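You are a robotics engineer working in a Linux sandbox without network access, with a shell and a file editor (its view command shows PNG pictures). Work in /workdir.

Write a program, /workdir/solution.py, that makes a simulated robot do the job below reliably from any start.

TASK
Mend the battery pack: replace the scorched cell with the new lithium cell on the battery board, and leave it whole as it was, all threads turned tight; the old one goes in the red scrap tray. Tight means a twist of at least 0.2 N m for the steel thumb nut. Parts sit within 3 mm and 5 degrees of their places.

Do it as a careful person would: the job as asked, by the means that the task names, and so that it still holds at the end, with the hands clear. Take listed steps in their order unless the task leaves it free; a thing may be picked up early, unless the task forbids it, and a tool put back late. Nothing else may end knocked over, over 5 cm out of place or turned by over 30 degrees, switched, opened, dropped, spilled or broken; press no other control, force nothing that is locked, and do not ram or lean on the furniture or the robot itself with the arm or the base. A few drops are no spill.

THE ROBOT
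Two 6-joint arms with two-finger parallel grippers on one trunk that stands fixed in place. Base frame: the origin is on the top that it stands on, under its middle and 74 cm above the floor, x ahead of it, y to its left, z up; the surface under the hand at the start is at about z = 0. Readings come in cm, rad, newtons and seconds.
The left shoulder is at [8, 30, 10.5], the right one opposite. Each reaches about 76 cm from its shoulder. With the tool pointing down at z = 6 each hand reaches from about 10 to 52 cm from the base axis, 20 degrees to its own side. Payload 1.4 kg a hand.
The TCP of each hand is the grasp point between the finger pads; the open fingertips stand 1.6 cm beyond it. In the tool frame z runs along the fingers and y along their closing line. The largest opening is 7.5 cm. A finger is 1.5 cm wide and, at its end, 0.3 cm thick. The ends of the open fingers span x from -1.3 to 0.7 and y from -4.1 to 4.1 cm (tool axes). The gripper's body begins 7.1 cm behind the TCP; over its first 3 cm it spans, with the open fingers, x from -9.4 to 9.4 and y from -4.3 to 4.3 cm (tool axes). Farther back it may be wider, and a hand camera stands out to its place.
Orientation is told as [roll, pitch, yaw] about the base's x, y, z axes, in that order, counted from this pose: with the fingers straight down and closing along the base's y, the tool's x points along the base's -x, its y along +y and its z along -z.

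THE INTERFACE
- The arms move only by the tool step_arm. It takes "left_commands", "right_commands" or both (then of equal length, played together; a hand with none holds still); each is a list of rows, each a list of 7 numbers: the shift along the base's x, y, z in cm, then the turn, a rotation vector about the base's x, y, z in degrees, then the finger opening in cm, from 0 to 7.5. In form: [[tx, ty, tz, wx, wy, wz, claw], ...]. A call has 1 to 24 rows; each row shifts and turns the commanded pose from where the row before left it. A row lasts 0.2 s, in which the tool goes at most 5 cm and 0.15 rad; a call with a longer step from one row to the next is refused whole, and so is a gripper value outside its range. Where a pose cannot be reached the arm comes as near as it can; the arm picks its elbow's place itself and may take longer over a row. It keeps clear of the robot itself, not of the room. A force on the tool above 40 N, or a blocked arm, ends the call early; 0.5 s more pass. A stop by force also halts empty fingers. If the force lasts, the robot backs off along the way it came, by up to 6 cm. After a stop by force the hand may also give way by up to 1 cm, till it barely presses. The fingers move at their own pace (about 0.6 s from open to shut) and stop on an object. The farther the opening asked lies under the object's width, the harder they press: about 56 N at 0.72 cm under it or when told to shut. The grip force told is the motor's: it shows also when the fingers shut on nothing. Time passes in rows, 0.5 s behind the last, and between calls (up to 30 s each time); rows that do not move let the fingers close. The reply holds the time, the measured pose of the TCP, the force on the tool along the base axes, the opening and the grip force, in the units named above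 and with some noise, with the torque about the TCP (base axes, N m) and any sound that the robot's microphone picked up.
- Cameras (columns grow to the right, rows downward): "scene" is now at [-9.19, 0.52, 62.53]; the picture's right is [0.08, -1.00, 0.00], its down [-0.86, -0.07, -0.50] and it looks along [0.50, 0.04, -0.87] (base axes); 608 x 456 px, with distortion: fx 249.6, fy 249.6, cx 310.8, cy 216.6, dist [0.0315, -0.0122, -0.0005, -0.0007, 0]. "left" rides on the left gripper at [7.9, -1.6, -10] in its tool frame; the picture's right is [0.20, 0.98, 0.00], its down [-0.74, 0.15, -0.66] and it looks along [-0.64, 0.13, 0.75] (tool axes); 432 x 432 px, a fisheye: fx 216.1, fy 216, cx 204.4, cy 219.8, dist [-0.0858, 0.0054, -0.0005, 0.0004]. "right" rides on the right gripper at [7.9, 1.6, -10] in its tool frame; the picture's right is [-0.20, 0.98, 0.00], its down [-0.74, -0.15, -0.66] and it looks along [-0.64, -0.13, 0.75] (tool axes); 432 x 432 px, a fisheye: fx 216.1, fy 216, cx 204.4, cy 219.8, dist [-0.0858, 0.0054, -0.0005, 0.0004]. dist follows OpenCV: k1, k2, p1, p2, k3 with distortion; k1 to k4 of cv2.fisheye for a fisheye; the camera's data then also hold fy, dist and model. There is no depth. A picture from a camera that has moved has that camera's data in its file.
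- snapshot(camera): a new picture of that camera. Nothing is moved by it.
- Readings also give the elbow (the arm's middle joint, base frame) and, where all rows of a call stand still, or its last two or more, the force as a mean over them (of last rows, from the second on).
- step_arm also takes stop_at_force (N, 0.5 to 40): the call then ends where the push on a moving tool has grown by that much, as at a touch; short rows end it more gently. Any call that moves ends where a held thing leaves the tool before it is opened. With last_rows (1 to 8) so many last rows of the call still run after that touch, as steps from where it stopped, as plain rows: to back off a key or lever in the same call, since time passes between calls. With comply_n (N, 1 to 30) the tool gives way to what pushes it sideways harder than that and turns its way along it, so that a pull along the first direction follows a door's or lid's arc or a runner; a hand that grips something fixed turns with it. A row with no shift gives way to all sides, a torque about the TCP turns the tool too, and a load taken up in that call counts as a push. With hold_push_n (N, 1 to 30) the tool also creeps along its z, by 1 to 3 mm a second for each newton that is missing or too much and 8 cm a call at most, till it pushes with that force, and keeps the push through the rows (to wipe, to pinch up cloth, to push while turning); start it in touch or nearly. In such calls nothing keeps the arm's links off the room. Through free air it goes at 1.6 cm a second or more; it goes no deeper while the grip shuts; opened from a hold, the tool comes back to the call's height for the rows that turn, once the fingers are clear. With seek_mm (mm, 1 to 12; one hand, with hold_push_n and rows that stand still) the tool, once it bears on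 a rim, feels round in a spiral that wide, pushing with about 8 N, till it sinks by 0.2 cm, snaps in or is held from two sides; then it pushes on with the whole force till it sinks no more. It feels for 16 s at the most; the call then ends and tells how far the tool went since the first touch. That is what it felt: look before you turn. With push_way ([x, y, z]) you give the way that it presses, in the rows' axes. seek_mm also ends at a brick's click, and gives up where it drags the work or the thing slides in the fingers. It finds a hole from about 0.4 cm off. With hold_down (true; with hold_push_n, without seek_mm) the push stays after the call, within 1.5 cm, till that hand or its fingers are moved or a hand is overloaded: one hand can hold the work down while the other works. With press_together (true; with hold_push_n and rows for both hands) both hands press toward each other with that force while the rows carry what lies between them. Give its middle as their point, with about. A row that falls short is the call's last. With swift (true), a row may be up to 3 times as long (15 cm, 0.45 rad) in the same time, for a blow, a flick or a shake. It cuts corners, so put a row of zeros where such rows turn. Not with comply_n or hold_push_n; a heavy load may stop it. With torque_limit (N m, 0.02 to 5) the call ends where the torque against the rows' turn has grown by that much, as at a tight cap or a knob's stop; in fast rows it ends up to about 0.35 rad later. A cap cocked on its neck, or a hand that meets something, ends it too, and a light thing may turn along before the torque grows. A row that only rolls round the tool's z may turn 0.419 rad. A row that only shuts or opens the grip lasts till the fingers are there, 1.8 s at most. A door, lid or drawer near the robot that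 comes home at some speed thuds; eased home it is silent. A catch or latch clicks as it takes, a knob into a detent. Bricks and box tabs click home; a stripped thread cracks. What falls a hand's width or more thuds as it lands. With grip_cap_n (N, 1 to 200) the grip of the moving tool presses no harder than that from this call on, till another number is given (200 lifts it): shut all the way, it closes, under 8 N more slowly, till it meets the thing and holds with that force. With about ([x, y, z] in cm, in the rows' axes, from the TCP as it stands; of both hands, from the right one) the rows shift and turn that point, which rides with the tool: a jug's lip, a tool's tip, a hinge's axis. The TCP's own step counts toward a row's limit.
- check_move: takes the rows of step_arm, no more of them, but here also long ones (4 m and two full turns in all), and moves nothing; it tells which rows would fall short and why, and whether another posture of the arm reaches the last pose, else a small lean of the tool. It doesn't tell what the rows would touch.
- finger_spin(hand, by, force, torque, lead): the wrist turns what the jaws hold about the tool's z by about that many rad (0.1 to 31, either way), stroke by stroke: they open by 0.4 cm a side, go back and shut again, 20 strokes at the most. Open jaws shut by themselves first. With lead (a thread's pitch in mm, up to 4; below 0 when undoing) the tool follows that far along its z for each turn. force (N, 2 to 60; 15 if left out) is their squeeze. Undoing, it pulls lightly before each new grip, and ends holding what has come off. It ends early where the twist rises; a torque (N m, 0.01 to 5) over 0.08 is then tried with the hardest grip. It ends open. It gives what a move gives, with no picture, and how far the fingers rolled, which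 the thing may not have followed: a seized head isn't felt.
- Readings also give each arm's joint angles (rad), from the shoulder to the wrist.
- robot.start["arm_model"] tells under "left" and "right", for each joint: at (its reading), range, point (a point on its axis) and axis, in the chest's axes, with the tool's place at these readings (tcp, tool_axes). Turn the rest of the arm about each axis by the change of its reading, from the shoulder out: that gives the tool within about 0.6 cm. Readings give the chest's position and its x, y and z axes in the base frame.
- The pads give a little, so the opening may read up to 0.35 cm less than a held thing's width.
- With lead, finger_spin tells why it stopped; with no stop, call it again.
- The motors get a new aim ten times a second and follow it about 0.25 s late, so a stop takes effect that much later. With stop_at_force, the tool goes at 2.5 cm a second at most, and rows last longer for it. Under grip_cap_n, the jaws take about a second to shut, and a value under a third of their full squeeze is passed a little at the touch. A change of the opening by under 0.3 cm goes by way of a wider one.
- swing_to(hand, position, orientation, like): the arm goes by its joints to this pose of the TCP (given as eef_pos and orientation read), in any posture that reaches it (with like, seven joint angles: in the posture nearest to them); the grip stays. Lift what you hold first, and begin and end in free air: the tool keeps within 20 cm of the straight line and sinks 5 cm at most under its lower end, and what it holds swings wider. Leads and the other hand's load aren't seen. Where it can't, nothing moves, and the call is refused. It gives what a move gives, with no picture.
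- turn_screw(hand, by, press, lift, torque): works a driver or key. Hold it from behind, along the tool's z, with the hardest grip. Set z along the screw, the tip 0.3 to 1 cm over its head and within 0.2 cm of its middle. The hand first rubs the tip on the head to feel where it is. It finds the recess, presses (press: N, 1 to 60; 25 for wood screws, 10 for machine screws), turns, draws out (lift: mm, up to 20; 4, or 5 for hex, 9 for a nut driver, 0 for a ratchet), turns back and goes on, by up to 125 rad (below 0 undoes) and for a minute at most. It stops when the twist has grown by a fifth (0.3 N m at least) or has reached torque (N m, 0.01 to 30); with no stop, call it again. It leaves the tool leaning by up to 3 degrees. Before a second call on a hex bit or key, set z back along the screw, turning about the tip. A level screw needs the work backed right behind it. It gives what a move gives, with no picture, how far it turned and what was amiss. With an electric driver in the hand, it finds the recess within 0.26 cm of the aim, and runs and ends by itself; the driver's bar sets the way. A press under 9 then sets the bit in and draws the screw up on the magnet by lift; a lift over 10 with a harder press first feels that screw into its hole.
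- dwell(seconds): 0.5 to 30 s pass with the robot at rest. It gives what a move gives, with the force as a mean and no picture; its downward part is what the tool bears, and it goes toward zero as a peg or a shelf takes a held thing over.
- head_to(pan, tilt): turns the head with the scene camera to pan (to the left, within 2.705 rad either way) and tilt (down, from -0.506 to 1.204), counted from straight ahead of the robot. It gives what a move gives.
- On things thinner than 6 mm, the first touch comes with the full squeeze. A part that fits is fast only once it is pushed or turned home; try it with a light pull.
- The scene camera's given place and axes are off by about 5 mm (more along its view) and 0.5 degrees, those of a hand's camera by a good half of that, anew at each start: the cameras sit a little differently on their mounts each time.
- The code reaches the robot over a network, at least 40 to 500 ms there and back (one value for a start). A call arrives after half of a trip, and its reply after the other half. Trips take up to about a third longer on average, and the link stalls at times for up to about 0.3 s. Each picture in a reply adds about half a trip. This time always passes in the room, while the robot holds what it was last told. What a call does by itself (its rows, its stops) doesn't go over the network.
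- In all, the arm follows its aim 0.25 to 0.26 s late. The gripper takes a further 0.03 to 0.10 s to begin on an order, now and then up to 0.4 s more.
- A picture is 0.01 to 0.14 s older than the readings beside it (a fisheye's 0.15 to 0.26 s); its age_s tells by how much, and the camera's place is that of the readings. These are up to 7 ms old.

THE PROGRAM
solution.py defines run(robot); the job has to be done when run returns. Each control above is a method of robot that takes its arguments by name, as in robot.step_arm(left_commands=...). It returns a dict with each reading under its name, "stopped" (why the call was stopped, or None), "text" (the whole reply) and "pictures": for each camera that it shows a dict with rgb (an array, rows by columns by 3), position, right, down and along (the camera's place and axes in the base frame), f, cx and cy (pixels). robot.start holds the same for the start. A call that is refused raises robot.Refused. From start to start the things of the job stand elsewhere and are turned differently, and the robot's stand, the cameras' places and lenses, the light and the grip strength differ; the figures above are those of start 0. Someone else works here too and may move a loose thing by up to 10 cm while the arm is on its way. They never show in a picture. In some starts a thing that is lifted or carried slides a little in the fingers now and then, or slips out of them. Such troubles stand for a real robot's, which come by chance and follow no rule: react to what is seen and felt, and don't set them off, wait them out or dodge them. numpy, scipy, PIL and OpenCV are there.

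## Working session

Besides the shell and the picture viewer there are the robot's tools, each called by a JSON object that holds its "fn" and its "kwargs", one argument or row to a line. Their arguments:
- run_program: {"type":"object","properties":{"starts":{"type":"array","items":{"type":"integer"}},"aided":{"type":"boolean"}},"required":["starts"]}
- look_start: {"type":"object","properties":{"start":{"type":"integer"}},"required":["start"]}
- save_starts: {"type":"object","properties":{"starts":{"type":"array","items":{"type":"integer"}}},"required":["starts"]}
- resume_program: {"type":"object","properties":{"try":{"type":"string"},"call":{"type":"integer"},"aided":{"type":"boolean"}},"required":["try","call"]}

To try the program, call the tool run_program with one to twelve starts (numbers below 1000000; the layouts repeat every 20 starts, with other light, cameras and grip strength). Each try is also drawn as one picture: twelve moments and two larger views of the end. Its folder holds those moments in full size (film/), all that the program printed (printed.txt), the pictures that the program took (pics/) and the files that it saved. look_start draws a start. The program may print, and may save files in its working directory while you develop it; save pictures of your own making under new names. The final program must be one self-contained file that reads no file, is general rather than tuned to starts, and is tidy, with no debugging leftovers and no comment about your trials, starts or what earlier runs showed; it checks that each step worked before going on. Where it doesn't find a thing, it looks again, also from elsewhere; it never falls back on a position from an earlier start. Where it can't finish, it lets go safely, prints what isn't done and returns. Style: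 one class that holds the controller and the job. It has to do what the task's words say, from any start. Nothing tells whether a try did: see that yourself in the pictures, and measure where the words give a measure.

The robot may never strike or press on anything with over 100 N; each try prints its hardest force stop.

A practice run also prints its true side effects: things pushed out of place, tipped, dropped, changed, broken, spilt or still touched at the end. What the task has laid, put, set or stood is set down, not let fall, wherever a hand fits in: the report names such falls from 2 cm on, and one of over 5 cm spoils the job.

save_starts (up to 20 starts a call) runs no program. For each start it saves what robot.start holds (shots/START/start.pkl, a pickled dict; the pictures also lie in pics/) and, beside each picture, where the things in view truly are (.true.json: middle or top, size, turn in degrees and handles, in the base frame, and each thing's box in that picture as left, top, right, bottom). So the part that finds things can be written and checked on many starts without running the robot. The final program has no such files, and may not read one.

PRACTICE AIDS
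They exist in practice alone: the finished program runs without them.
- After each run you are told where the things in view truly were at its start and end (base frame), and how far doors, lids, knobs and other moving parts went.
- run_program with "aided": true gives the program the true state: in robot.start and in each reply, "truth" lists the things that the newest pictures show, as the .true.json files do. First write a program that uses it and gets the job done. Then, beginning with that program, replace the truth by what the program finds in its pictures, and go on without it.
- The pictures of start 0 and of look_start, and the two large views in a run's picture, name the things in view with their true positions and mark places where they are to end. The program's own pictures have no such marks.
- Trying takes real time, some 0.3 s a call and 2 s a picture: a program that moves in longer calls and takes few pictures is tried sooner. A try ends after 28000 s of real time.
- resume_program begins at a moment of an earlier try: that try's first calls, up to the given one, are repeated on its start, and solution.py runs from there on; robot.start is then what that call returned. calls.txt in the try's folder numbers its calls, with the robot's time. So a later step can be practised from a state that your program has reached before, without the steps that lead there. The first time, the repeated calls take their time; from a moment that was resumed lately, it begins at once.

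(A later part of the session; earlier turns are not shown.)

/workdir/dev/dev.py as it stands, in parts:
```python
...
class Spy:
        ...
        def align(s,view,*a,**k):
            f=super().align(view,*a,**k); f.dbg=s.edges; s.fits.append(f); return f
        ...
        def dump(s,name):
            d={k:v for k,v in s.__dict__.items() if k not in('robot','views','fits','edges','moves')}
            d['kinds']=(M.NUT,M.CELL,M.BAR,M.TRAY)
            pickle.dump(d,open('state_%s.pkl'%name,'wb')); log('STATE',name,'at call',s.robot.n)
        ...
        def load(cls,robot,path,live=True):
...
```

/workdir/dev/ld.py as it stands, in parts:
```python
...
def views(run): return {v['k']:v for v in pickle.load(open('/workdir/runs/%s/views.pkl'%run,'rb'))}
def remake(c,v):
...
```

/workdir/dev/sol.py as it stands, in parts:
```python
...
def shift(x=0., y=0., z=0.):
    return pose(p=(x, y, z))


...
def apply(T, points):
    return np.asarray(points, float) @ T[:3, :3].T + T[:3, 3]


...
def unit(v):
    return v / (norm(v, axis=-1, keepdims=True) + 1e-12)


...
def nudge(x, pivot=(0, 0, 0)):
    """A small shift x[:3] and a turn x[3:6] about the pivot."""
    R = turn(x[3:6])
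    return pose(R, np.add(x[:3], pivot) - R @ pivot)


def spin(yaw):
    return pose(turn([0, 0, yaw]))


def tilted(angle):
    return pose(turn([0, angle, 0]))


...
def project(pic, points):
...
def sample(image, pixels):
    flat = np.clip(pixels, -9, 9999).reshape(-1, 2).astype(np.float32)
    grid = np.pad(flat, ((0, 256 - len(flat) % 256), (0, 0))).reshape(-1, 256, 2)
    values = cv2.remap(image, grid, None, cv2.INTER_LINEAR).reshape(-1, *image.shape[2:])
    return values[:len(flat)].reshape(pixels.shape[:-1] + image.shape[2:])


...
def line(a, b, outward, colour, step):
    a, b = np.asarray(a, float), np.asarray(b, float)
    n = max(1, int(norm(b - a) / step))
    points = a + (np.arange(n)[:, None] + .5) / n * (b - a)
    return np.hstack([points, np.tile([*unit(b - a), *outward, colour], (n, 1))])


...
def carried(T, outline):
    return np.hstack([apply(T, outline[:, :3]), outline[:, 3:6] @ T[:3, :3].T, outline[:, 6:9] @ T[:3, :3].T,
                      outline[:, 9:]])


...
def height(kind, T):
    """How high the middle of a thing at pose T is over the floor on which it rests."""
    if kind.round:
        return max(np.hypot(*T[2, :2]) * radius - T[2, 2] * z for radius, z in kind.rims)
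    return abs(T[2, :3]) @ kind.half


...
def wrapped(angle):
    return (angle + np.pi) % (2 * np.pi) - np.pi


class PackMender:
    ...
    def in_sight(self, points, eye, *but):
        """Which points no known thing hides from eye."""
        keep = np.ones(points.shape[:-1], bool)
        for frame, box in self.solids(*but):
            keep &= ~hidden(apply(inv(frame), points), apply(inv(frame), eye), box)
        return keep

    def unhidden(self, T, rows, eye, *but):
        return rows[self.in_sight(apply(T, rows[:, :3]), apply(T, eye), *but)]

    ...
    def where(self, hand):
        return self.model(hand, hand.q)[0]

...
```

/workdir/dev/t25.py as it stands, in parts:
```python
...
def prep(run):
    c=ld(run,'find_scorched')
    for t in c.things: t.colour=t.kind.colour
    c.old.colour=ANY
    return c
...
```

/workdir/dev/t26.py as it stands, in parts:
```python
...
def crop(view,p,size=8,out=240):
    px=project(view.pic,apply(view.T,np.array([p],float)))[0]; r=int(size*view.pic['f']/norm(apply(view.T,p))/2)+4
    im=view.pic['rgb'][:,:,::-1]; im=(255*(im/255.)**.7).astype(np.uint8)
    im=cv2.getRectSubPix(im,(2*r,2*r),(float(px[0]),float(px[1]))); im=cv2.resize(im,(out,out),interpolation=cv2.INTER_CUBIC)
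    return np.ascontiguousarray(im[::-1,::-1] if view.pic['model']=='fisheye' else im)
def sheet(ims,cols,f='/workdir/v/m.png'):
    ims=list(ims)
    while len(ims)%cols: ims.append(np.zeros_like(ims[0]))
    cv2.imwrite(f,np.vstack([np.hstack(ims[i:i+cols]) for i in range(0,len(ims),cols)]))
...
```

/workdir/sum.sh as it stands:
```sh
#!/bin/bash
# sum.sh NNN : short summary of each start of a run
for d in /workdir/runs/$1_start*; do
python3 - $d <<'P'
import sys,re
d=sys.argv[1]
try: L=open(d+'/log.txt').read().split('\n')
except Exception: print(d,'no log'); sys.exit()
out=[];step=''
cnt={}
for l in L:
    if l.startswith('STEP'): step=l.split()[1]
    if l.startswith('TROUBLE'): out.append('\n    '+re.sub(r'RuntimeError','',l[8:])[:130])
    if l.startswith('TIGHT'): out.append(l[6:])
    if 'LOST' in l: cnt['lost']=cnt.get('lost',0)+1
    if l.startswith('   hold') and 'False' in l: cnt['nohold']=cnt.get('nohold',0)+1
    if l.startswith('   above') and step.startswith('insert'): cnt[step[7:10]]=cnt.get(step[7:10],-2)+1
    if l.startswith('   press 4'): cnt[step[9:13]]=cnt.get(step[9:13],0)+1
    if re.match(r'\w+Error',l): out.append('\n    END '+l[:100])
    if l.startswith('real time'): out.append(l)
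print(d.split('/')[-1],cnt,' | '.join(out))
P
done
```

```bash
cd /workdir/dev; for f in ld.py t25.py t26.py t38.py t39.py t40.py t43.py; do echo "#### $f"; cat $f; done; ls ../runs/027_start40 | head -30; ls ../runs/027_start40 | wc -l; nproc; free -g
```

```text
#### ld.py
import sys,pickle,os; sys.path.insert(0,'/workdir/dev')
import sol as M
from sol import *
from dev import *
def ld(run,name):
    n=int(run.split('start')[1])%20
    st=pickle.load(open('/workdir/shots/%d/start.pkl'%n,'rb'))
    c=wrap(M).load(Record(start=st,Refused=Exception),'/workdir/runs/%s/state_%s.pkl'%(run,name),False); c.pics=False
    return c
def views(run): return {v['k']:v for v in pickle.load(open('/workdir/runs/%s/views.pkl'%run,'rb'))}
def remake(c,v):
    c.pack=v['pack']; c.robot.truth=v['truth']
    for t,(n,T,seat) in zip(c.things,v['things']): t.T,t.seat,t.name=T,seat,n
    view=c.make_view(v['pic'],v['T']); view.located=True
    if v['hand'] is None: return None,view
    h=[h for h in c.hands if h.name==v['hand']][0]; h.mount,h.width,h.q=v['mount'],v['width'],v['q']
    c.mask_gripper(view,h); view.tool=inv(v['T'])@h.mount
    h.grip=v['grip']; h.load=([t for t in c.things if t.name==v['load']] or [None])[0]
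    return h,view
#### t25.py
from ld import *
import time,sys
KEY={'new cell':'lithium cell','scorched cell':'scorched','scrap tray':'red scrap','contact bar':'contact bar'}
def prep(run):
    c=ld(run,'find_scorched')
    for t in c.things: t.colour=t.kind.colour
    c.old.colour=ANY
    return c
def test(run,every=4,only=None):
    c=prep(run); V=views(run); res=[]
    for i,(k,v) in enumerate(V.items()):
        if v['hand'] is not None and (i%every or not v['located']): continue
        h,view=remake(c,v)
        for t in c.things:
            if only and only not in t.name: continue
            if t.seat is not None or (h is not None and h.load is t) : continue
            if t.kind is TRAY and v['hand'] is not None and i%(every*3): continue
            key=KEY.get(t.name,'nut')
            ts=[x for x in v['truth'] if key in x['name']]
            ps=[np.array(x['centre'])-v['H'] for x in ts]
            others=[o.T[:3,3] for o in c.things if o is not t and o.kind is t.kind and o.T is not None]
            ps=[(p,x) for p,x in zip(ps,ts) if all(norm(p-o)>1.2 for o in others)]
            old=t.T; t0=time.time()
            for hh in c.hands:
                if hh is not h: hh.load=None
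            r=M.PackMender.find(c,view,t); dt=time.time()-t0
            if r:
                e=min([norm(t.T[:3,3]-p) for p,x in ps]+[99])
                out='OK' if e<.6 else 'WRONG'
            else:
                e=0; out='none'
                for p,x in ps:
                    px=project(view.pic,apply(view.T,p[None]))
                    if sample(view.free,px)[0]>.9 and c.in_sight(p[None]+[0,0,.6],inv(view.T)[:3,3],t)[0]: out='MISS'
            res.append((t.name.split()[-1] if t.kind is not CELL else t.name[:3],v['hand'] is None,out,e,dt))
            if out in('WRONG','MISS'): print(run[4:],k,v['hand'],t.name,out,t.T[:3,3] if r else '',[(p,x['tilt']) for p,x in ps],'eye',inv(view.T)[:3,3].round(0))
            t.T=old
    return res
if __name__=='__main__':
    LOG[0]=open(os.devnull,'w')
    res=[]
    for n in sys.argv[2:]: res+=test('024_start'+n,6,sys.argv[1] if sys.argv[1]!='all' else None)
    import collections
    d=collections.defaultdict(list)
    for a,b,o,e,dt in res: d[a,b].append((o,e,dt))
    for k,l in sorted(d.items()): print(k,dict(collections.Counter(o for o,_,_ in l)),'err',np.round(np.mean([e for o,e,_ in l if o=='OK'] or [0]),2),'t',np.round(np.mean([x[2] for x in l]),2),np.round(max(x[2] for x in l),2))
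#### t26.py
from t25 import *
def crop(view,p,size=8,out=240):
    px=project(view.pic,apply(view.T,np.array([p],float)))[0]; r=int(size*view.pic['f']/norm(apply(view.T,p))/2)+4
    im=view.pic['rgb'][:,:,::-1]; im=(255*(im/255.)**.7).astype(np.uint8)
    im=cv2.getRectSubPix(im,(2*r,2*r),(float(px[0]),float(px[1]))); im=cv2.resize(im,(out,out),interpolation=cv2.INTER_CUBIC)
    return np.ascontiguousarray(im[::-1,::-1] if view.pic['model']=='fisheye' else im)
def sheet(ims,cols,f='/workdir/v/m.png'):
    ims=list(ims)
    while len(ims)%cols: ims.append(np.zeros_like(ims[0]))
    cv2.imwrite(f,np.vstack([np.hstack(ims[i:i+cols]) for i in range(0,len(ims),cols)]))
if __name__=='__main__':
    LOG[0]=open(os.devnull,'w'); ims=[]
    for n in (20,21,22,23,25,26,27,28,29,30,31):
        run='024_start%d'%n; c=prep(run); V=views(run); got=[]
        for k,v in V.items():
            s=[x for x in v['truth'] if 'scorched' in x['name']]
            if s and s[0]['centre'][1]-v['H'][1]>15 and s[0]['centre'][2]<5.2 and v.get('load') is None:
                p=np.array(s[0]['centre'])-v['H']
                if v['hand'] not in [g for g in got] and norm(apply(v['T'],p))<(30 if v['hand'] else 99):
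                    h,view=remake(c,v); im=crop(view,p,14); cv2.putText(im,'%d %d'%(n,k),(3,14),0,.5,(0,255,255),1); ims.append(im); got.append(v['hand'])
    sheet(ims[:18],6)
#### t38.py
from t26 import *
LOG[0]=open(os.devnull,'w')
def show(c,view,fit,p,size=10,out=280):
    im=draw(M,view,[fit],4); px=project(view.pic,apply(view.T,np.array([p],float)))[0]
    if view.pic['model']=='fisheye': px=np.array(view.free.shape[::-1])-1-px
    r=int(4*size*view.pic['f']/norm(apply(view.T,p))/2)+4
    return cv2.resize(cv2.getRectSubPix(im,(2*r,2*r),(float(4*px[0]),float(4*px[1]))),(out,out),interpolation=cv2.INTER_AREA)
if __name__=='__main__':
    run='026_start21'; c=prep(run); V=views(run); ims=[]
    for k in (71,75,81,83,96):
        h,view=remake(c,V[k]); T=shift(0,20.7,2.3)@spin(np.radians(-33))@tilted(np.pi/2)
        fit=c.fit_thing(view,c.old,T,[.3,.3,0,0,0,.05],(3,2,1.5)); ims.append(show(c,view,fit,T[:3,3]))
        print(k,fit.good,round(fit.share,2),fmto(fit.T),c.likeness(view,c.old,np.array([T,fit.T]),True))
        c.old.T=None
        for s,G in c.guesses(view,c.old,None)[:4]: print('     ',round(s,2),fmto(G))
    run='026_start37'; c=prep(run); V=views(run); n=0
    for k,v in V.items():
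        if k<120 or n>=5: continue
        p=np.array([2.3,-21.6,1.7]); h,view=remake(c,v)
        if sample(view.free,project(view.pic,apply(view.T,p[None])))[0]<.9 or v['hand']=='left': continue
        n+=1; T=shift(*p)@tilted(np.pi)
        fit=c.fit_thing(view,c.nuts[0],T,[.3,.3,0,0,0,.05],(3,2,1.5)); ims.append(show(c,view,fit,p,6))
        print(k,fit.good,round(fit.share,2),fmto(fit.T),c.likeness(view,c.nuts[0],np.array([T,fit.T]),True))
    sheet(ims,5)
#### t39.py
from t25 import *
LOG[0]=open(os.devnull,'w')
run='026_start21'; c=prep(run); V=views(run)
LOG[0]=sys.stdout
for k in (71,73,75,81,83,89,93,96,102,104):
    h,view=remake(c,V[k]); t=time.time(); c.old.T=None; c.find(view,c.old)
run='026_start37'; c=prep(run); V=views(run)
for k in (125,127,129,131,133):
    h,view=remake(c,V[k]); t=c.nuts[0]; t.T=None; c.find(view,t); print([(round(s,2),fmto(G)) for s,G in c.guesses(view,t,None,())][:3])
#### t40.py
# feasibility of righting grasps
from t25 import *
LOG[0]=open(os.devnull,'w')
for run in ('026_start33','026_start21'):
    c=prep(run); c.passes=lambda h,T:True; c.make_way=lambda h:None
    print(run,c.board[:2,3],c.hands[0].limits.T)
    for t in c.things:
        if t.kind is NUT: t.seat=None; t.T=None
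    nut=c.nuts[0]
    for name,tilt in (('flip',np.pi),('rim',np.pi/2)):
      print(name)
      for y in (30,14,-13,-22,-31):
        row=[]
        for x in (-15,-9,-3,3,9,15):
            s=''
            for yaw in ([0] if name=='flip' else np.arange(4)*np.pi/2+.3):
                R=spin(yaw)@tilted(tilt); nut.T=shift(x,y,1+height(NUT,R))@R
                if c.room(nut.T[None,:3,3],nut)[0]<1.4: s+='#'; continue
                got='.'
                for h in c.by_distance(nut.T[:3,3]):
                    g=c.plan(h,nut,None,ALL_YAWS)
                    if g is not None:
                        l=lean_of(g); got='A' if l<-.58 else 'B' if l>.7 else 'o'; break
                s+=got
            row.append(s)
        print('  ',y,' '.join(row))
#### t43.py
from t26 import *
LOG[0]=open(os.devnull,'w'); ims=[]
for n in (40,44,48,53,49):
    run='027_start%d'%n; c=prep(run); V=views(run); got=[]
    for k,v in V.items():
        s=[x for x in v['truth'] if 'nut' in x['name'] and 30<x['tilt']<150 and x['centre'][2]<2.6]
        if not s or v.get('load'): continue
        p=np.array(s[0]['centre'])-v['H']; h,view=remake(c,v); px=project(view.pic,apply(view.T,p[None]))
        if sample(view.free,px)[0]<.9: continue
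        d=norm(apply(view.T,p)); key=(tuple(np.round(p)),int(d/7))
        if key in got: continue
        got.append(key); im=crop(view,p,6,160); cv2.putText(im,'%d %d t%d d%d'%(n,k,s[0]['tilt'],d),(3,14),0,.45,(0,255,255),1); ims.append(im)
print(len(ims)); sheet(ims[:45],9)
calls.txt
d001_scene.jpg
d002_find.jpg
d003_find.jpg
d004_look.jpg
d005_look.jpg
d006_scene.jpg
d007_look.jpg
d008_look.jpg
d009_look.jpg
d010_look.jpg
d011_look.jpg
d012_look.jpg
d013_look.jpg
d014_look.jpg
d015_look.jpg
d016_look.jpg
d017_look.jpg
d018_look.jpg
d019_look.jpg
d020_look.jpg
d021_look.jpg
d022_look.jpg
d023_look.jpg
d024_hold.jpg
d025_look.jpg
d026_hold.jpg
d027_look.jpg
d028_find.jpg
d029_look.jpg
233
2
               total        used        free      shared  buff/cache   available
Mem:               3           0           3           0           0           3
Swap:              0           0           0
```

```bash
cd /workdir/dev; python3 t43.py
```

```text
59
```

View /workdir/v/m.png

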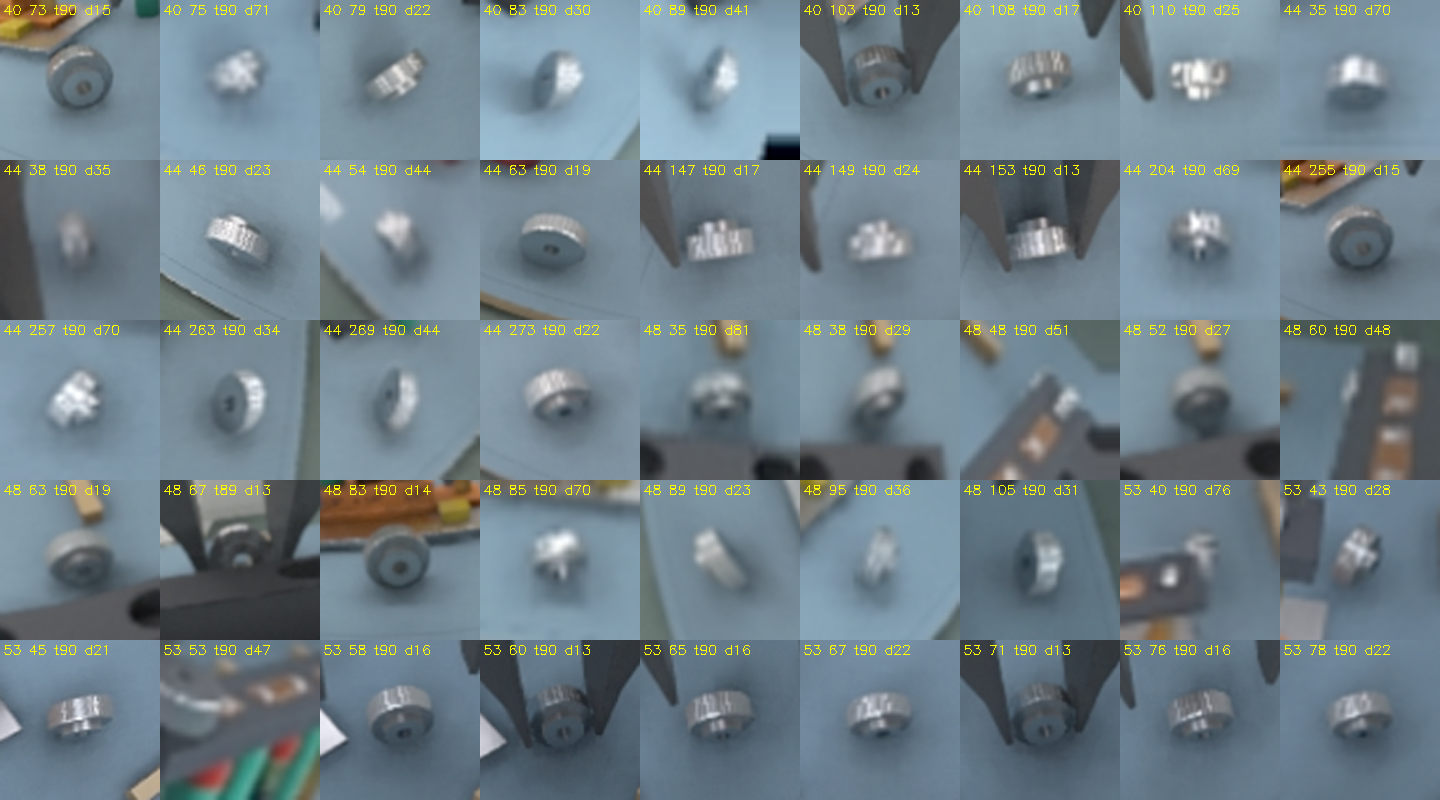

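```bash
cd /workdir; cat dev/slips.py | head -30; cd dev; python3 slips.py 024 | cut -c1-170; python3 slips.py 026 | cut -c1-170; cd ..; ./sum.sh 026 | cut -c1-260; grep -h DROP runs/027*/log.txt | sed 's/.*DROP//; s/tilt.*->//' | cut -c1-110
```

```text
import sys,re,pickle,glob,numpy as np
np.set_printoptions(suppress=True,precision=1,linewidth=200)
for d in sorted(glob.glob('/workdir/runs/%s_start*'%sys.argv[1])):
    L=open(d+'/log.txt').read().split('\n'); mv=pickle.load(open(d+'/moves.pkl','rb'))
    calls=open(d+'/calls.txt').read().split('\n')
    for i,l in enumerate(L):
        if l.startswith('TROUBLE') and 'slipped' in l:
            n=int(re.search(r'# (\d+)',l).group(1)); print(d[-7:],l[8:].replace('RuntimeError','').replace(' slipped out of the fingers',''))
            for x in L[max(0,i-4):i]:
                if x.startswith(' look'): print('     look',re.search(r'TCP (\[.*?\])',x).group(1),re.search(r' w .*',x).group(0))
                elif x.startswith('   #'): print('    ',x[:150])
                elif x.startswith('   hold'): print('    ',re.sub(r'  +',' ',x)[:95])
start20 take_off_contactbar ('the contact bar') # 268 t 524.6
      hold 56 contact bar True [(154, 0.82), (155, 0.83)] d [ 0.01 0. -0.01] [-0.1 -0. 0. ] [-0.44 0
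     look [-9.09 12.51  4.49]  w 2.59 # 266 t 521.7
      hold 58 contact bar False [(32, 0.17), (46, 0.25)] d [0. 0. 0.] [0. 0. 0.] [-9.09 11.89 3.27] 
        #267 step_arm {} | stopped in row 1 (left hand): the held thing left the tool; the commanded pose is now the measured one |  | w 0.03 g 21.7 F [-0.
start20 screw_on_rightnut ('the right nut') # 474 t 819.5
     look [ -9.63 -14.07   3.04]  w 2.59 # 471 t 812.8
        #473 step_arm {} | stopped in row 9 (right hand): the held thing left the tool; the commanded pose is now the measured one |  | w 0.11 g 0.1 F [0.3
start20 screw_on_rightnut ('the right nut') # 495 t 846.2
     look [ -7.66 -14.4    2.9 ]  w 2.6 # 488 t 835.6
     look [ -7.72 -14.28  14.24]  w 2.59 # 491 t 840.7
      hold 166 right nut True [(7, 0.18), (25, 0.66)] d [0.14 0. 0.15] [-0.1 1.7 0. ] [ -7.82 -13.95
        #494 step_arm {} | stopped in row 7 (right hand): the held thing left the tool; the commanded pose is now the measured one | heard: thud | w 0.05 g
start21 insert_contactbar ('the contact bar') # 467 t 713.0
     look [  0.6  -33.15   3.02]  w 2.55 # 460 t 704.0
     look [ -0.08 -33.58  14.52]  w 2.51 # 463 t 708.3
      hold 156 contact bar True [(155, 0.82), (152, 0.81)] d [-0. 0. -0.] [ 0. 0.2 -0.2] [ 0.51 -33.
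        #466 step_arm {} | stopped in row 9 (right hand): the held thing left the tool; the commanded pose is now the measured one | heard: thud | w 0.02 g
start21 insert_contactbar ('the contact bar') # 512 t 782.2
     look [  0.5  -33.37   2.94]  w 2.55 # 509 t 777.0
        #511 step_arm {} | stopped in row 8 (right hand): the held thing left the tool; the commanded pose is now the measured one |  | w 0.0 g 0.2 F [1.2,
start22 take_off_rightnut ('the right nut') # 129 t 234.2
     look [-0.3  -6.46 12.35]  w 4.42 # 123 t 226.5
     look [-0.24 -7.25 12.35]  w 0.01 # 128 t 232.3
start24 take_off_leftnut ('the left nut') # 342 t 608.2
     look [-2.61  8.74 12.33]  w 1.89 # 340 t 605.4
        #341 step_arm {} | stopped in row 2 (left hand): the held thing left the tool; the commanded pose is now the measured one |  | w 0.02 g 0.0 F [0.0,
start24 scrap ('the scorched cell') # 403 t 683.0
     look [-0.71 -0.57 14.13]  w 4.15 # 394 t 671.3
     look [-1.1  -0.09 11.53]  w 4.15 # 396 t 673.3
     look [-1.06 -0.39  8.24]  w 1.76 # 402 t 680.7
start25 take_off_leftnut ('the left nut') # 269 t 511.1
     look [-0.84  7.01 12.18]  w 4.43 # 261 t 499.9
     look [-0.75  6.81 11.89]  w 0.48 # 268 t 508.9
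start26 take_off_rightnut ('the right nut') # 111 t 211.7
     look [-0.35 -7.2  12.47]  w 2.61 # 103 t 201.6
     look [-0.32 -7.2  14.81]  w 2.61 # 107 t 206.0
      hold 22 right nut True [(28, 0.74), (28, 0.74)] d [-0.02 -0.02 -0.01] [-0. 0. 0.] [ 0.08 -6.78
        #110 step_arm {} | stopped in row 10 (right hand): the held thing left the tool; the commanded pose is now the measured one |  | w 0.01 g 25.0 F [-
start26 screw_on_leftnut ('the left nut') # 733 t 1127.5
     look [-9.59 13.93  5.31]  w 4.98 # 726 t 1118.5
     look [-9.41 13.98  2.92]  w 2.58 # 732 t 1125.1
start27 take_off_rightnut ('the right nut') # 127 t 240.1
     look [-0.27 -6.32 12.22]  w 4.43 # 122 t 232.4
     look [-0.41 -7.01 12.21]  w 0.0 # 126 t 238.1
start28 screw_on_leftnut ('the left nut') # 561 t 899.8
     look [-8.68  1.39  5.24]  w 4.99 # 554 t 891.5
     look [-8.43  0.79  3.94]  w 2.28 # 560 t 897.8
start37 take_off_contactbar ('the contact bar') # 267 t 484.0
     look [ 0.47 -0.31 12.77]  w 2.53 # 261 t 477.1
     look [ 0.56 -0.26 14.63]  w 2.53 # 263 t 478.8
      hold 55 contact bar True [(153, 0.81), (155, 0.82)] d [0. 0. 0.] [0. 0. 0.] [ 0.59 0.25 13.08]
        #266 step_arm {} | stopped in row 8 (right hand): the held thing left the tool; the commanded pose is now the measured one | heard: thud | w 0.04 g
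start37 screw_on_rightnut ('the right nut') # 384 t 630.0
     look [  5.53 -31.26   3.01]  w 2.64 # 378 t 618.7
     look [  5.44 -31.18  14.48]  w 2.57 # 381 t 623.5
      hold 107 right nut True [(26, 0.68), (27, 0.73)] d [0. 0. 0.] [0. 0. 0.] [ 5.82 -31.24 13.17] 
        #383 step_arm {} | stopped in row 17 (right hand): the held thing left the tool; the commanded pose is now the measured one | heard: thud | w 0.0 g
026_start20 {'new': 1, 'con': 1, 'righ': 1, 'left': 1} False turns 0.25 0.13 | True turns -0.02 -0.05 | True turns -0.19 -0.20 | real time 3627 sim 1307.5
026_start21 {'lost': 4} 
    scrap ('the scorched cell is not to be seen') # 345 t 577.7 | 
    scrap ('the scorched cell is not to be seen') # 396 t 641.9 | 
    scrap ('the scorched cell is not to be seen') # 447 t 704.7 | 
    scrap ('the scorched cell is not to be seen') # 506 t 775.5 | 
    scrap ('the scorched cell is not to be seen') # 557 t 839.1 | 
    scrap ('the scorched cell is not to be seen') # 602 t 894.6 | 
    END RuntimeError: the scorched cell is not to be seen | real time 2140 sim 894.6
026_start23 {'lost': 1, 'new': 1} 
    insert_contactbar ('the contact bar is not where it was') # 314 t 538.8 | 
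    insert_contactbar ('the contact bar is not where it was') # 334 t 564.6 | 
    insert_contactbar ('the contact bar is out of reach') # 417 t 663.1 | 
    insert_contactbar ('the contact bar is out of reach') # 490 t 745.7 | 
    insert_contactbar ('the contact bar is out of reach') # 565 t 831.8 | 
    insert_contactbar ('the contact bar is out of reach') # 642 t 920.1 | 
    END RuntimeError: the contact bar is out of reach | real time 2464 sim 920.1
026_start26 {'new': 1, 'con': 1, 'righ': 1, 'left': 13} True turns -0.29 -0.31 | 
    screw_on_leftnut ('the thread does not take the left nut') # 708 t 1193.7 | True turns 0.00 -0.03 | real time 4186 sim 1486.5
026_start32 {'new': 1, 'con': 1} 
    screw_on_rightnut ('the right nut is not where it was') # 378 t 663.8 | 
    screw_on_rightnut ('the right nut is not to be seen') # 434 t 731.5 | 
    screw_on_rightnut ('the right nut is not to be seen') # 490 t 800.0 | 
    screw_on_rightnut ('the right nut is not to be seen') # 546 t 869.0 | 
    screw_on_rightnut ('the right nut is not to be seen') # 602 t 938.3 | 
    screw_on_rightnut ('the right nut is not to be seen') # 654 t 1004.0 | 
    END RuntimeError: the right nut is not to be seen | real time 2555 sim 1004.0
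026_start33 {'new': 1, 'con': 1, 'righ': 1, 'left': 1} True turns -0.06 -0.09 | True turns 0.12 0.01 | real time 3054 sim 1155.9
026_start34 {'new': 1, 'con': 1, 'righ': 1, 'left': 1} True turns -0.23 -0.23 | True turns -0.30 -0.31 | real time 3445 sim 1215.5
026_start35 {'new': 2, 'nohold': 1, 'con': 1, 'righ': 1, 'left': 1} False turns 0.15 0.03 | True turns -0.10 -0.10 | False turns 0.36 0.24 | True turns -0.35 -0.37 | real time 3628 sim 1310.7
026_start36 {'new': 7, 'con': 1, 'righ': 1} True turns -0.11 -0.11 | 
    screw_on_leftnut ('the left nut is not where it was') # 522 t 962.8 | 
    screw_on_leftnut ('the left nut is not to be seen') # 570 t 1030.7 | 
    screw_on_leftnut ('the left nut is not to be seen') # 618 t 1096.7 | 
    screw_on_leftnut ('the left nut is not to be seen') # 666 t 1162.0 | 
    screw_on_leftnut ('the left nut is not to be seen') # 714 t 1227.4 | 
    screw_on_leftnut ('the left nut is not to be seen') # 762 t 1292.8 | 
    END RuntimeError: the left nut is not to be seen | real time 3078 sim 1292.8
026_start37 {'new': 1, 'con': 1} 
    take_off_contactbar ('the contact bar slipped out of the fingers') # 267 t 484.0 | 
    screw_on_rightnut ('the right nut slipped out of the fingers') # 384 t 630.0 | 
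    screw_on_rightnut ('the right nut is not where it was') # 435 t 684.5 | 
    screw_on_rightnut ('the right nut is not where it was') # 484 t 735.3 | 
    screw_on_rightnut ('the right nut is not where it was') # 533 t 787.9 | 
    screw_on_rightnut ('the right nut is not where it was') # 548 t 802.8 | 
    screw_on_rightnut ('the right nut is not where it was') # 563 t 817.7 | 
    END RuntimeError: the right nut is not where it was | 
    END KeyError: 'too many troubles' | real time 2011 sim 817.7
026_start38 {'nohold': 1, 'new': 1, 'lost': 2, 'con': 1, 'righ': 1, 'left': 1} True turns -0.25 -0.26 | True turns -0.05 -0.07 | real time 3265 sim 1248.6
026_start39 {'nohold': 1, 'new': 1, 'con': 1, 'righ': 1, 'left': 1} True turns -0.03 -0.06 | True turns -0.05 -0.08 | real time 2981 sim 1089.6
 right nut mat [  3.81 -23.75   8.07]  (array([  3.7, -22.7,   1.7]), 0, 156.0)
 right nut pack [-2.1  -7.31 12.67]  (array([-4.7, -7.4,  2.1]), 164, 12.0)
 right nut mat [  7.17 -19.83   9.18]  (array([  7.5, -18.7,   1.7]), 0, 90.0)
 right nut mat [  0.07 -23.02   8.88]  (array([  4.4, -21.5,   1.7]), 180, 21.0)
 left nut mat [ 4.95 14.39  8.86]  (array([ 6.2, 14.4,  1.7]), 0, -7.0)
 new cell mat [  4.49 -12.9    5.86]  (array([  1.9, -14.4,   1.9]), 90, 123.0)
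 new cell pack [ 2.66 -6.35 14.8 ]  (array([ 2.7, -6.5,  4.9]), 0, -122.0)
 new cell mat [ -0.56 -21.15   6.33]  (array([ -9.4, -21.8,   1.9]), 90, 167.0)
 right nut mat [ -3.57 -16.89   8.67]  (array([-8.7, 15.1,  2.4]), 90, -82.0)
 right nut pack [ 2.79 -2.95 11.6 ]  (array([ 3. , -3.1,  2.3]), 0, -129.0)
 right nut mat [  2.8  -28.29   7.8 ]  (array([  3.4, -27.1,   1.7]), 0, -115.0)
 right nut mat [  7.35 -27.82   7.97]  (array([  7.9, -26.7,   1.7]), 0, 143.0)
 right nut pack [ 1.36 -8.51 12.62]  (array([ 1.3, -9.5,  2.3]), 180, -137.0)
 right nut mat [  3.16 -21.89   9.04]  (array([  4.6, -21.9,   1.7]), 0, -73.0)
 right nut pack [ 2.36 -5.64 12.91]  (array([ 5.4, -5.7,  2.2]), 157, -144.0)
 left nut mat [-3.89 16.    9.09]  (array([-3. , 15.5,  1.7]), 0, -56.0)
 left nut pack [ 0.43  8.13 12.45]  (array([1.8, 8.3, 2.3]), 180, -55.0)
 new cell mat [ -2.51 -14.82   4.97]  (array([  2.6, -12.6,   1.9]), 90, 49.0)
 new cell pack [ 0.55 -2.72 14.86]  (array([10.3, -6.4,  1.9]), 90, -62.0)
 right nut mat [  0.31 -23.01   8.78]  (array([  3. , -23.1,   2.4]), 90, -91.0)
 right nut mat [ -1.66 -22.08   8.32]  (array([ -1.5, -20.8,   3.3]), 0, 163.0)
 right nut pack [ 0.96 -6.85 12.64]  (array([22.5, 12.6,  1.3]), 90, -90.0)
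 left nut mat [ 5.5  17.82  8.41]  (array([11. , 15.1,  1.7]), 180, 121.0)
 left nut pack [-1.27  9.72 12.3 ]  (array([ 0.1, 12.3,  1.7]), 0, 126.0)
 left nut mat [ 0.48 14.82  8.73]  (array([ 1.7, 14.1,  1.7]), 0, 46.0)
 right nut mat [  6.59 -13.97   7.74]  (array([  6.5, -10.7,   2.4]), 90, 152.0)
```

```bash
cd /workdir/dev; cat > t44.py <<'E'
# data set of loose nuts in hand views
from t26 import *
LOG[0]=open(os.devnull,'w')
import glob
data=[]
for d in sorted(glob.glob('/workdir/runs/02[67]_start*')):
    run=d.split('/')[-1]
    try: c=prep(run); V=views(run)
    except Exception as e: print(run,e); continue
    for k,v in V.items():
        if v.get('load') and 'nut' in v['load']: continue
        if v['hand'] is not None and not v['located']: continue
        for x in v['truth']:
            if 'nut' in x['name'] and x['centre'][2]<5:
                p=np.array(x['centre'])-v['H']
                eye=inv(v['T'])[:3,3]; q=apply(v['T'],p); px=project(v['pic'],q[None])[0]
                if q[2]<0 or not(5<px[0]<v['pic']['rgb'].shape[1]-5 and 5<px[1]<v['pic']['rgb'].shape[0]-5): continue
                h,view=remake(c,v)
                if sample(view.free,px[None])[0]<.9: continue
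                nut=min(c.nuts,key=lambda t:(t.seat is not None)*100+(3 if t.T is None else norm(t.T[:3,3]-p)))
                if not c.in_sight(p[None]+[0,0,.6],eye,nut)[0]: continue
                data.append(dict(run=run,k=k,p=p,tilt=x['tilt'],yaw=x['yaw'],d=norm(q),obl=np.degrees(np.arccos((eye-p)[2]/norm(q))),nut=[i for i in (0,1) if c.nuts[i] is nut][0],hand=v['hand']))
pickle.dump(data,open('nuts.pkl','wb'))
import collections
print(collections.Counter((('up' if x['tilt']<30 else 'flip' if x['tilt']>150 else 'rim'),'scene' if x['hand'] is None else 'near' if x['d']<26 else 'far') for x in data))
E
time python3 t44.py
cat > t45.py <<'E'
from t26 import *
LOG[0]=open(os.devnull,'w')
data=pickle.load(open('nuts.pkl','rb')); ims=[]; cache={}
def get(x):
    if x['run'] not in cache: cache.clear(); cache[x['run']]=(prep(x['run']),views(x['run']))
    c,V=cache[x['run']]; h,view=remake(c,V[x['k']]); return c,view
if __name__=='__main__':
  rng=np.random.default_rng(0)
  for lo,hi,n in ((150,181,27),(0,30,18)):
    s=[x for x in data if lo<=x['tilt']<hi and x['d']<26]; s=[s[i] for i in sorted(rng.permutation(len(s))[:n])]; l=[]
    for x in s:
        c,view=get(x); im=crop(view,x['p'],4.5,160); cv2.putText(im,'%s %d o%d d%d'%(x['run'][-2:],x['k'],x['obl'],x['d']),(3,14),0,.45,(0,255,255),1); l.append((x['obl'],im))
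    ims+=[im for _,im in sorted(l,key=lambda a:a[0])]
  sheet(ims,9)
E
python3 t45.py
```

```text
Counter({('up', 'far'): 636, ('up', 'near'): 476, ('rim', 'near'): 172, ('up', 'scene'): 104, ('flip', 'near'): 81, ('rim', 'far'): 58, ('rim', 'scene'): 41, ('flip', 'scene'): 20, ('flip', 'far'): 12})
real	0m50.643s
user	0m49.710s
sys	0m1.060s
```

View /workdir/v/m.png

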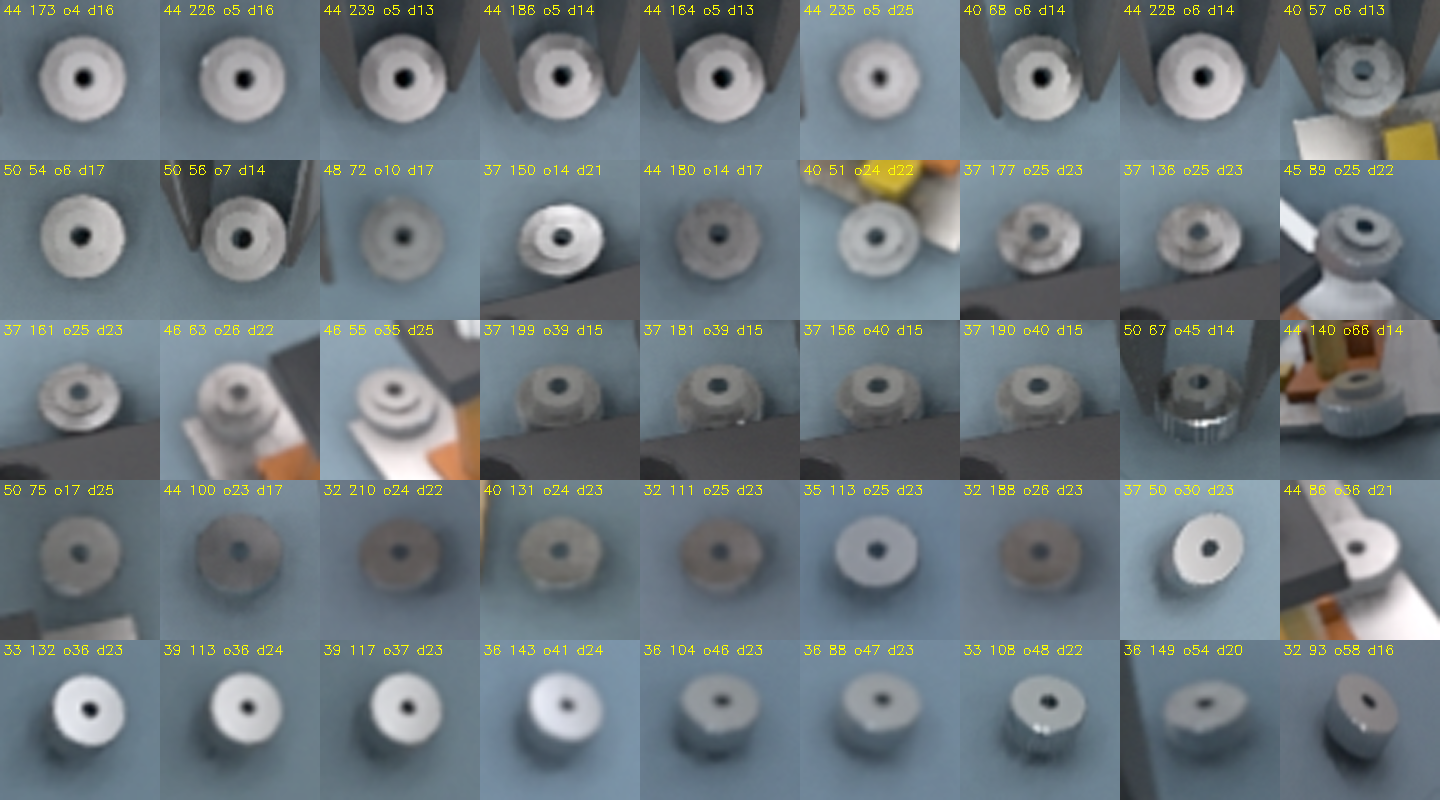

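```bash
cd /workdir/dev; cat > t46.py <<'E'
# cache small views for nut classification experiments
from t45 import *
out=[]; rng=np.random.default_rng(1)
for x in data:
    if x['d']>27: continue
    if x['tilt']<30 and rng.random()>.3: continue
    out.append(x)
pickle.dump(out,open('near.pkl','wb')); print(len(out))
import collections
print(collections.Counter((x['run'][-2:],x['tilt'],x['yaw'],tuple(x['p'].round(0))) for x in out if 30<x['tilt']<170))
E
python3 t46.py | sed 's/np.float64//g' | fold -w 220; grep -n "def truth\|yaw" ../runs/027_start40/pics/*.true.json | head -3; ls ../runs/027_start40/pics | head -5; python3 - <<'E'
import pickle
V=pickle.load(open('/workdir/runs/027_start44/views.pkl','rb'))
print([t for t in V[30]['truth'] if 'nut' in t['name']])
E
```

```text
430
Counter({('53', 90, -30.0, ((10.0), (-10.0), (2.0))): 30, ('53', 90, -31.0, ((10.0), (-10.0), (2.0))): 28, ('53', 90, -30.0, ((10.0), (-9.0), (2.0))): 23, ('40', 90, 134.0, ((-7.0), (-14.0), (2.0))): 20, ('44', 90, 135.0
, ((-8.0), (-16.0), (2.0))): 12, ('48', 90, -76.0, ((-8.0), (-4.0), (2.0))): 9, ('53', 90, -32.0, ((10.0), (-10.0), (2.0))): 8, ('44', 90, -82.0, ((-9.0), (15.0), (2.0))): 6, ('44', 90, -102.0, ((-8.0), (-15.0), (2.0))):
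 6, ('48', 90, -91.0, ((3.0), (-23.0), (2.0))): 5, ('53', 90, 152.0, ((6.0), (-11.0), (2.0))): 5, ('53', 90, -31.0, ((10.0), (-9.0), (2.0))): 5, ('40', 90, -152.0, ((-6.0), (-14.0), (2.0))): 4, ('44', 90, -45.0, ((-8.0),
 (-15.0), (2.0))): 4, ('45', 157, -144.0, ((5.0), (-6.0), (2.0))): 4, ('53', 90, -29.0, ((10.0), (-9.0), (2.0))): 4, ('40', 164, 12.0, ((-5.0), (-7.0), (2.0))): 3, ('44', 90, -151.0, ((-8.0), (-15.0), (2.0))): 3, ('53', 
90, -29.0, ((10.0), (-10.0), (2.0))): 3, ('53', 90, 142.0, ((11.0), (-9.0), (2.0))): 3, ('40', 163, 13.0, ((-5.0), (-7.0), (2.0))): 1, ('44', 90, -78.0, ((-9.0), (15.0), (2.0))): 1, ('44', 90, -150.0, ((-8.0), (-15.0), (
2.0))): 1, ('48', 89, -89.0, ((3.0), (-23.0), (2.0))): 1, ('53', 91, -34.0, ((10.0), (-10.0), (2.0))): 1, ('53', 90, -36.0, ((10.0), (-10.0), (2.0))): 1})
000_left.json
000_left.png
000_right.json
000_right.png
000_scene.json
[{'name': 'steel thumb nut', 'centre': [32.0, 8.7, 10.4], 'size': [2.7, 2.7, 1.4], 'yaw': -90.0, 'tilt': 0, 'foot_top_z': [9.7, 11.1]}, {'name': 'steel thumb nut', 'centre': [23.3, 17.1, 2.4], 'size': [2.7, 2.7, 1.4], 'yaw': -82.0, 'tilt': 90, 'foot_top_z': [0.9, 3.8]}]grep: ../runs/027_start40/pics/*.true.json: No such file or directory
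```

```bash
cd /workdir/dev; cat > t47.py <<'E'
from t45 import *
near=pickle.load(open('near.pkl','rb'))
def nut_outline(eye):
    facing=np.arctan2(eye[1],eye[0]); rows=[]
    for radius,top,bottom in ((1.3,.7,-.2),(HUB,-.2,-.7)):
        side=np.arccos(min(1,radius/(norm(eye[:2])+1e-9)))
        for z in (top,bottom): rows.append(arc(radius,z,ANY,int(radius*22)))
        for angle in (facing-side,facing+side) if norm(eye[:2])>.4*norm(eye) else ():
            way=np.array([np.cos(angle),np.sin(angle),0]); rows.append(line(radius*way+[0,0,bottom],radius*way+[0,0,top],way,ANY,.22))
    if abs(eye[2])>.3*norm(eye): rows.append(arc(.3,.7*np.sign(eye[2]),ANY,10))
    rows=np.vstack(rows); ray=rows[:,None,:3]+np.array([.05,.12,.25,.5,.8,1.2,1.8])[:,None]*unit(eye-rows[:,:3])[:,None]
    r,z=norm(ray[...,:2],axis=2),ray[...,2]
    return rows[~((abs(z)<.698)&(r<np.where(z>-.198,1.29,HUB-.01))).any(1)]
def strength(c,view,T,rows):
    rows=carried(view.T@T,rows); at=project(view.pic,rows[:,:3])
    along=unit(project(view.pic,rows[:,:3]+.02*rows[:,3:6])-at); across=along[:,::-1]*[1,-1]
    d=lambda w: sum(sample(view.rgb,at+w+s*along)-sample(view.rgb,at-w+s*along) for s in(-1,0,1))/3
    a=norm(d(.7*across),axis=1); b=norm(sum(sample(view.rgb,at+.7*along+s*across)-sample(view.rgb,at-.7*along+s*across) for s in(-.5,.5))/2,axis=1)
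    seen=sample(view.free,at)>.9
    return a[seen],b[seen]
RESTS_=[np.eye(4),tilted(np.pi)]+[spin(y)@tilted(np.pi/2) for y in ALL_YAWS[::2]]
if __name__=='__main__':
  rng=np.random.default_rng(0); res=[]
  for x in near:
    c,view=get(x); nut=c.nuts[x['nut']]; floor=x['p'][2]-(1.35 if 30<x['tilt']<150 else .7); p=x['p']+rng.normal(size=3)*[.15,.15,0]
    size=view.pic['f']/x['d']; out=[]
    for rest in RESTS_:
        T=shift(*p[:2],floor+height(NUT,rest))@rest
        fit=c.align(view,lambda z:[view.T@nudge(z,T[:3,3])@T],[lambda eye:c.unhidden(T,nut_outline(eye),eye,nut)],[.4,.4,0,0,0,.2],[np.ceil(.4*size),np.ceil(.2*size),1.5])
        F=inv(view.T)@fit.T; eye=inv(fit.T)[:3,3]; a,b=strength(c,view,F,c.unhidden(F,nut_outline(eye),eye,nut))
        out.append(dict(T=F,share=fit.share,good=fit.good,a=a,b=b))
    res.append((x,out))
  pickle.dump(res,open('cls.pkl','wb'))
E
time python3 t47.py
cat > t48.py <<'E'
from t47 import *
import collections
res=pickle.load(open('cls.pkl','rb'))
def cls(t): return 'up' if t<30 else 'flip' if t>150 else 'rim'
def ev(name,f,show=False):
    C=collections.Counter(); dy=[]
    for x,out in res:
        s=[f(o) for o in out]; i=int(np.argmax(s)); got='up' if i==0 else 'flip' if i==1 else 'rim'
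        if got=='rim' and cls(x['tilt'])=='rim':
            d=np.degrees(wrapped(np.arctan2(out[i]['T'][1,2],out[i]['T'][0,2])-np.radians(x['yaw']-90))); dy.append(d)
            if 20<abs(d)<160: got='yaw'
            elif abs(d)>160: got='back'
        C[cls(x['tilt'])+'>'+got]+=1
        if show and got!=cls(x['tilt']): print('  ',x['run'][-2:],x['k'],x['tilt'],got,'o%d d%d'%(x['obl'],x['d']),np.round([s[0],s[1],max(s[2:])],2))
    print(name,sorted(C.items())); return dy
if __name__=='__main__':
  dy=ev('share',lambda o:o['share']); print(np.histogram(dy,12,(-180,180))[0])
  for s0 in (3,6,12):
    for b0 in (.3,.4,.5):
      ev('sum %s %s'%(s0,b0),lambda o:(o['a']/(o['a']+o['b']+s0)-b0).sum())
    ev('mean %s'%s0,lambda o:(o['a']/(o['a']+o['b']+s0)).mean() if len(o['a']) else 0)
E
python3 t48.py
```

```text
share [('flip>flip', 38), ('flip>rim', 4), ('flip>up', 41), ('rim>back', 88), ('rim>flip', 2), ('rim>rim', 64), ('rim>up', 12), ('rim>yaw', 17), ('up>flip', 1), ('up>rim', 4), ('up>up', 159)]
[68  0  3  2  2 23 43  1  5  1  1 20]
sum 3 0.3 [('flip>flip', 79), ('flip>rim', 3), ('flip>up', 1), ('rim>back', 114), ('rim>flip', 32), ('rim>rim', 30), ('rim>yaw', 7), ('up>flip', 14), ('up>rim', 6), ('up>up', 144)]
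sum 3 0.4 [('flip>flip', 79), ('flip>rim', 2), ('flip>up', 2), ('rim>back', 110), ('rim>flip', 26), ('rim>rim', 38), ('rim>up', 3), ('rim>yaw', 6), ('up>flip', 3), ('up>rim', 2), ('up>up', 159)]
sum 3 0.5 [('flip>flip', 73), ('flip>rim', 1), ('flip>up', 9), ('rim>back', 97), ('rim>flip', 18), ('rim>rim', 51), ('rim>up', 10), ('rim>yaw', 7), ('up>flip', 1), ('up>rim', 3), ('up>up', 160)]
mean 3 [('flip>flip', 23), ('flip>rim', 1), ('flip>up', 59), ('rim>back', 85), ('rim>flip', 9), ('rim>rim', 58), ('rim>up', 24), ('rim>yaw', 7), ('up>flip', 1), ('up>rim', 3), ('up>up', 160)]
sum 6 0.3 [('flip>flip', 79), ('flip>rim', 3), ('flip>up', 1), ('rim>back', 110), ('rim>flip', 23), ('rim>rim', 40), ('rim>up', 1), ('rim>yaw', 9), ('up>flip', 4), ('up>rim', 4), ('up>up', 156)]
sum 6 0.4 [('flip>flip', 75), ('flip>rim', 2), ('flip>up', 6), ('rim>back', 99), ('rim>flip', 16), ('rim>rim', 55), ('rim>up', 5), ('rim>yaw', 8), ('up>flip', 1), ('up>rim', 3), ('up>up', 160)]
sum 6 0.5 [('flip>flip', 59), ('flip>rim', 2), ('flip>up', 22), ('rim>back', 83), ('rim>flip', 3), ('rim>rim', 71), ('rim>up', 20), ('rim>yaw', 6), ('up>flip', 1), ('up>rim', 3), ('up>up', 160)]
mean 6 [('flip>flip', 23), ('flip>rim', 1), ('flip>up', 59), ('rim>back', 88), ('rim>flip', 5), ('rim>rim', 70), ('rim>up', 13), ('rim>yaw', 7), ('up>flip', 1), ('up>rim', 3), ('up>up', 160)]
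sum 12 0.3 [('flip>flip', 75), ('flip>rim', 2), ('flip>up', 6), ('rim>back', 101), ('rim>flip', 12), ('rim>rim', 59), ('rim>up', 3), ('rim>yaw', 8), ('up>flip', 1), ('up>rim', 3), ('up>up', 160)]
sum 12 0.4 [('flip>flip', 60), ('flip>rim', 2), ('flip>up', 21), ('rim>back', 82), ('rim>rim', 80), ('rim>up', 14), ('rim>yaw', 7), ('up>flip', 1), ('up>rim', 3), ('up>up', 160)]
sum 12 0.5 [('flip>flip', 35), ('flip>rim', 1), ('flip>up', 47), ('rim>back', 52), ('rim>rim', 65), ('rim>up', 58), ('rim>yaw', 8), ('up>rim', 3), ('up>up', 161)]
mean 12 [('flip>flip', 23), ('flip>rim', 1), ('flip>up', 59), ('rim>back', 87), ('rim>rim', 75), ('rim>up', 13), ('rim>yaw', 8), ('up>flip', 1), ('up>rim', 3), ('up>up', 160)]
real	1m19.862s
user	1m19.369s
sys	0m0.579s
```

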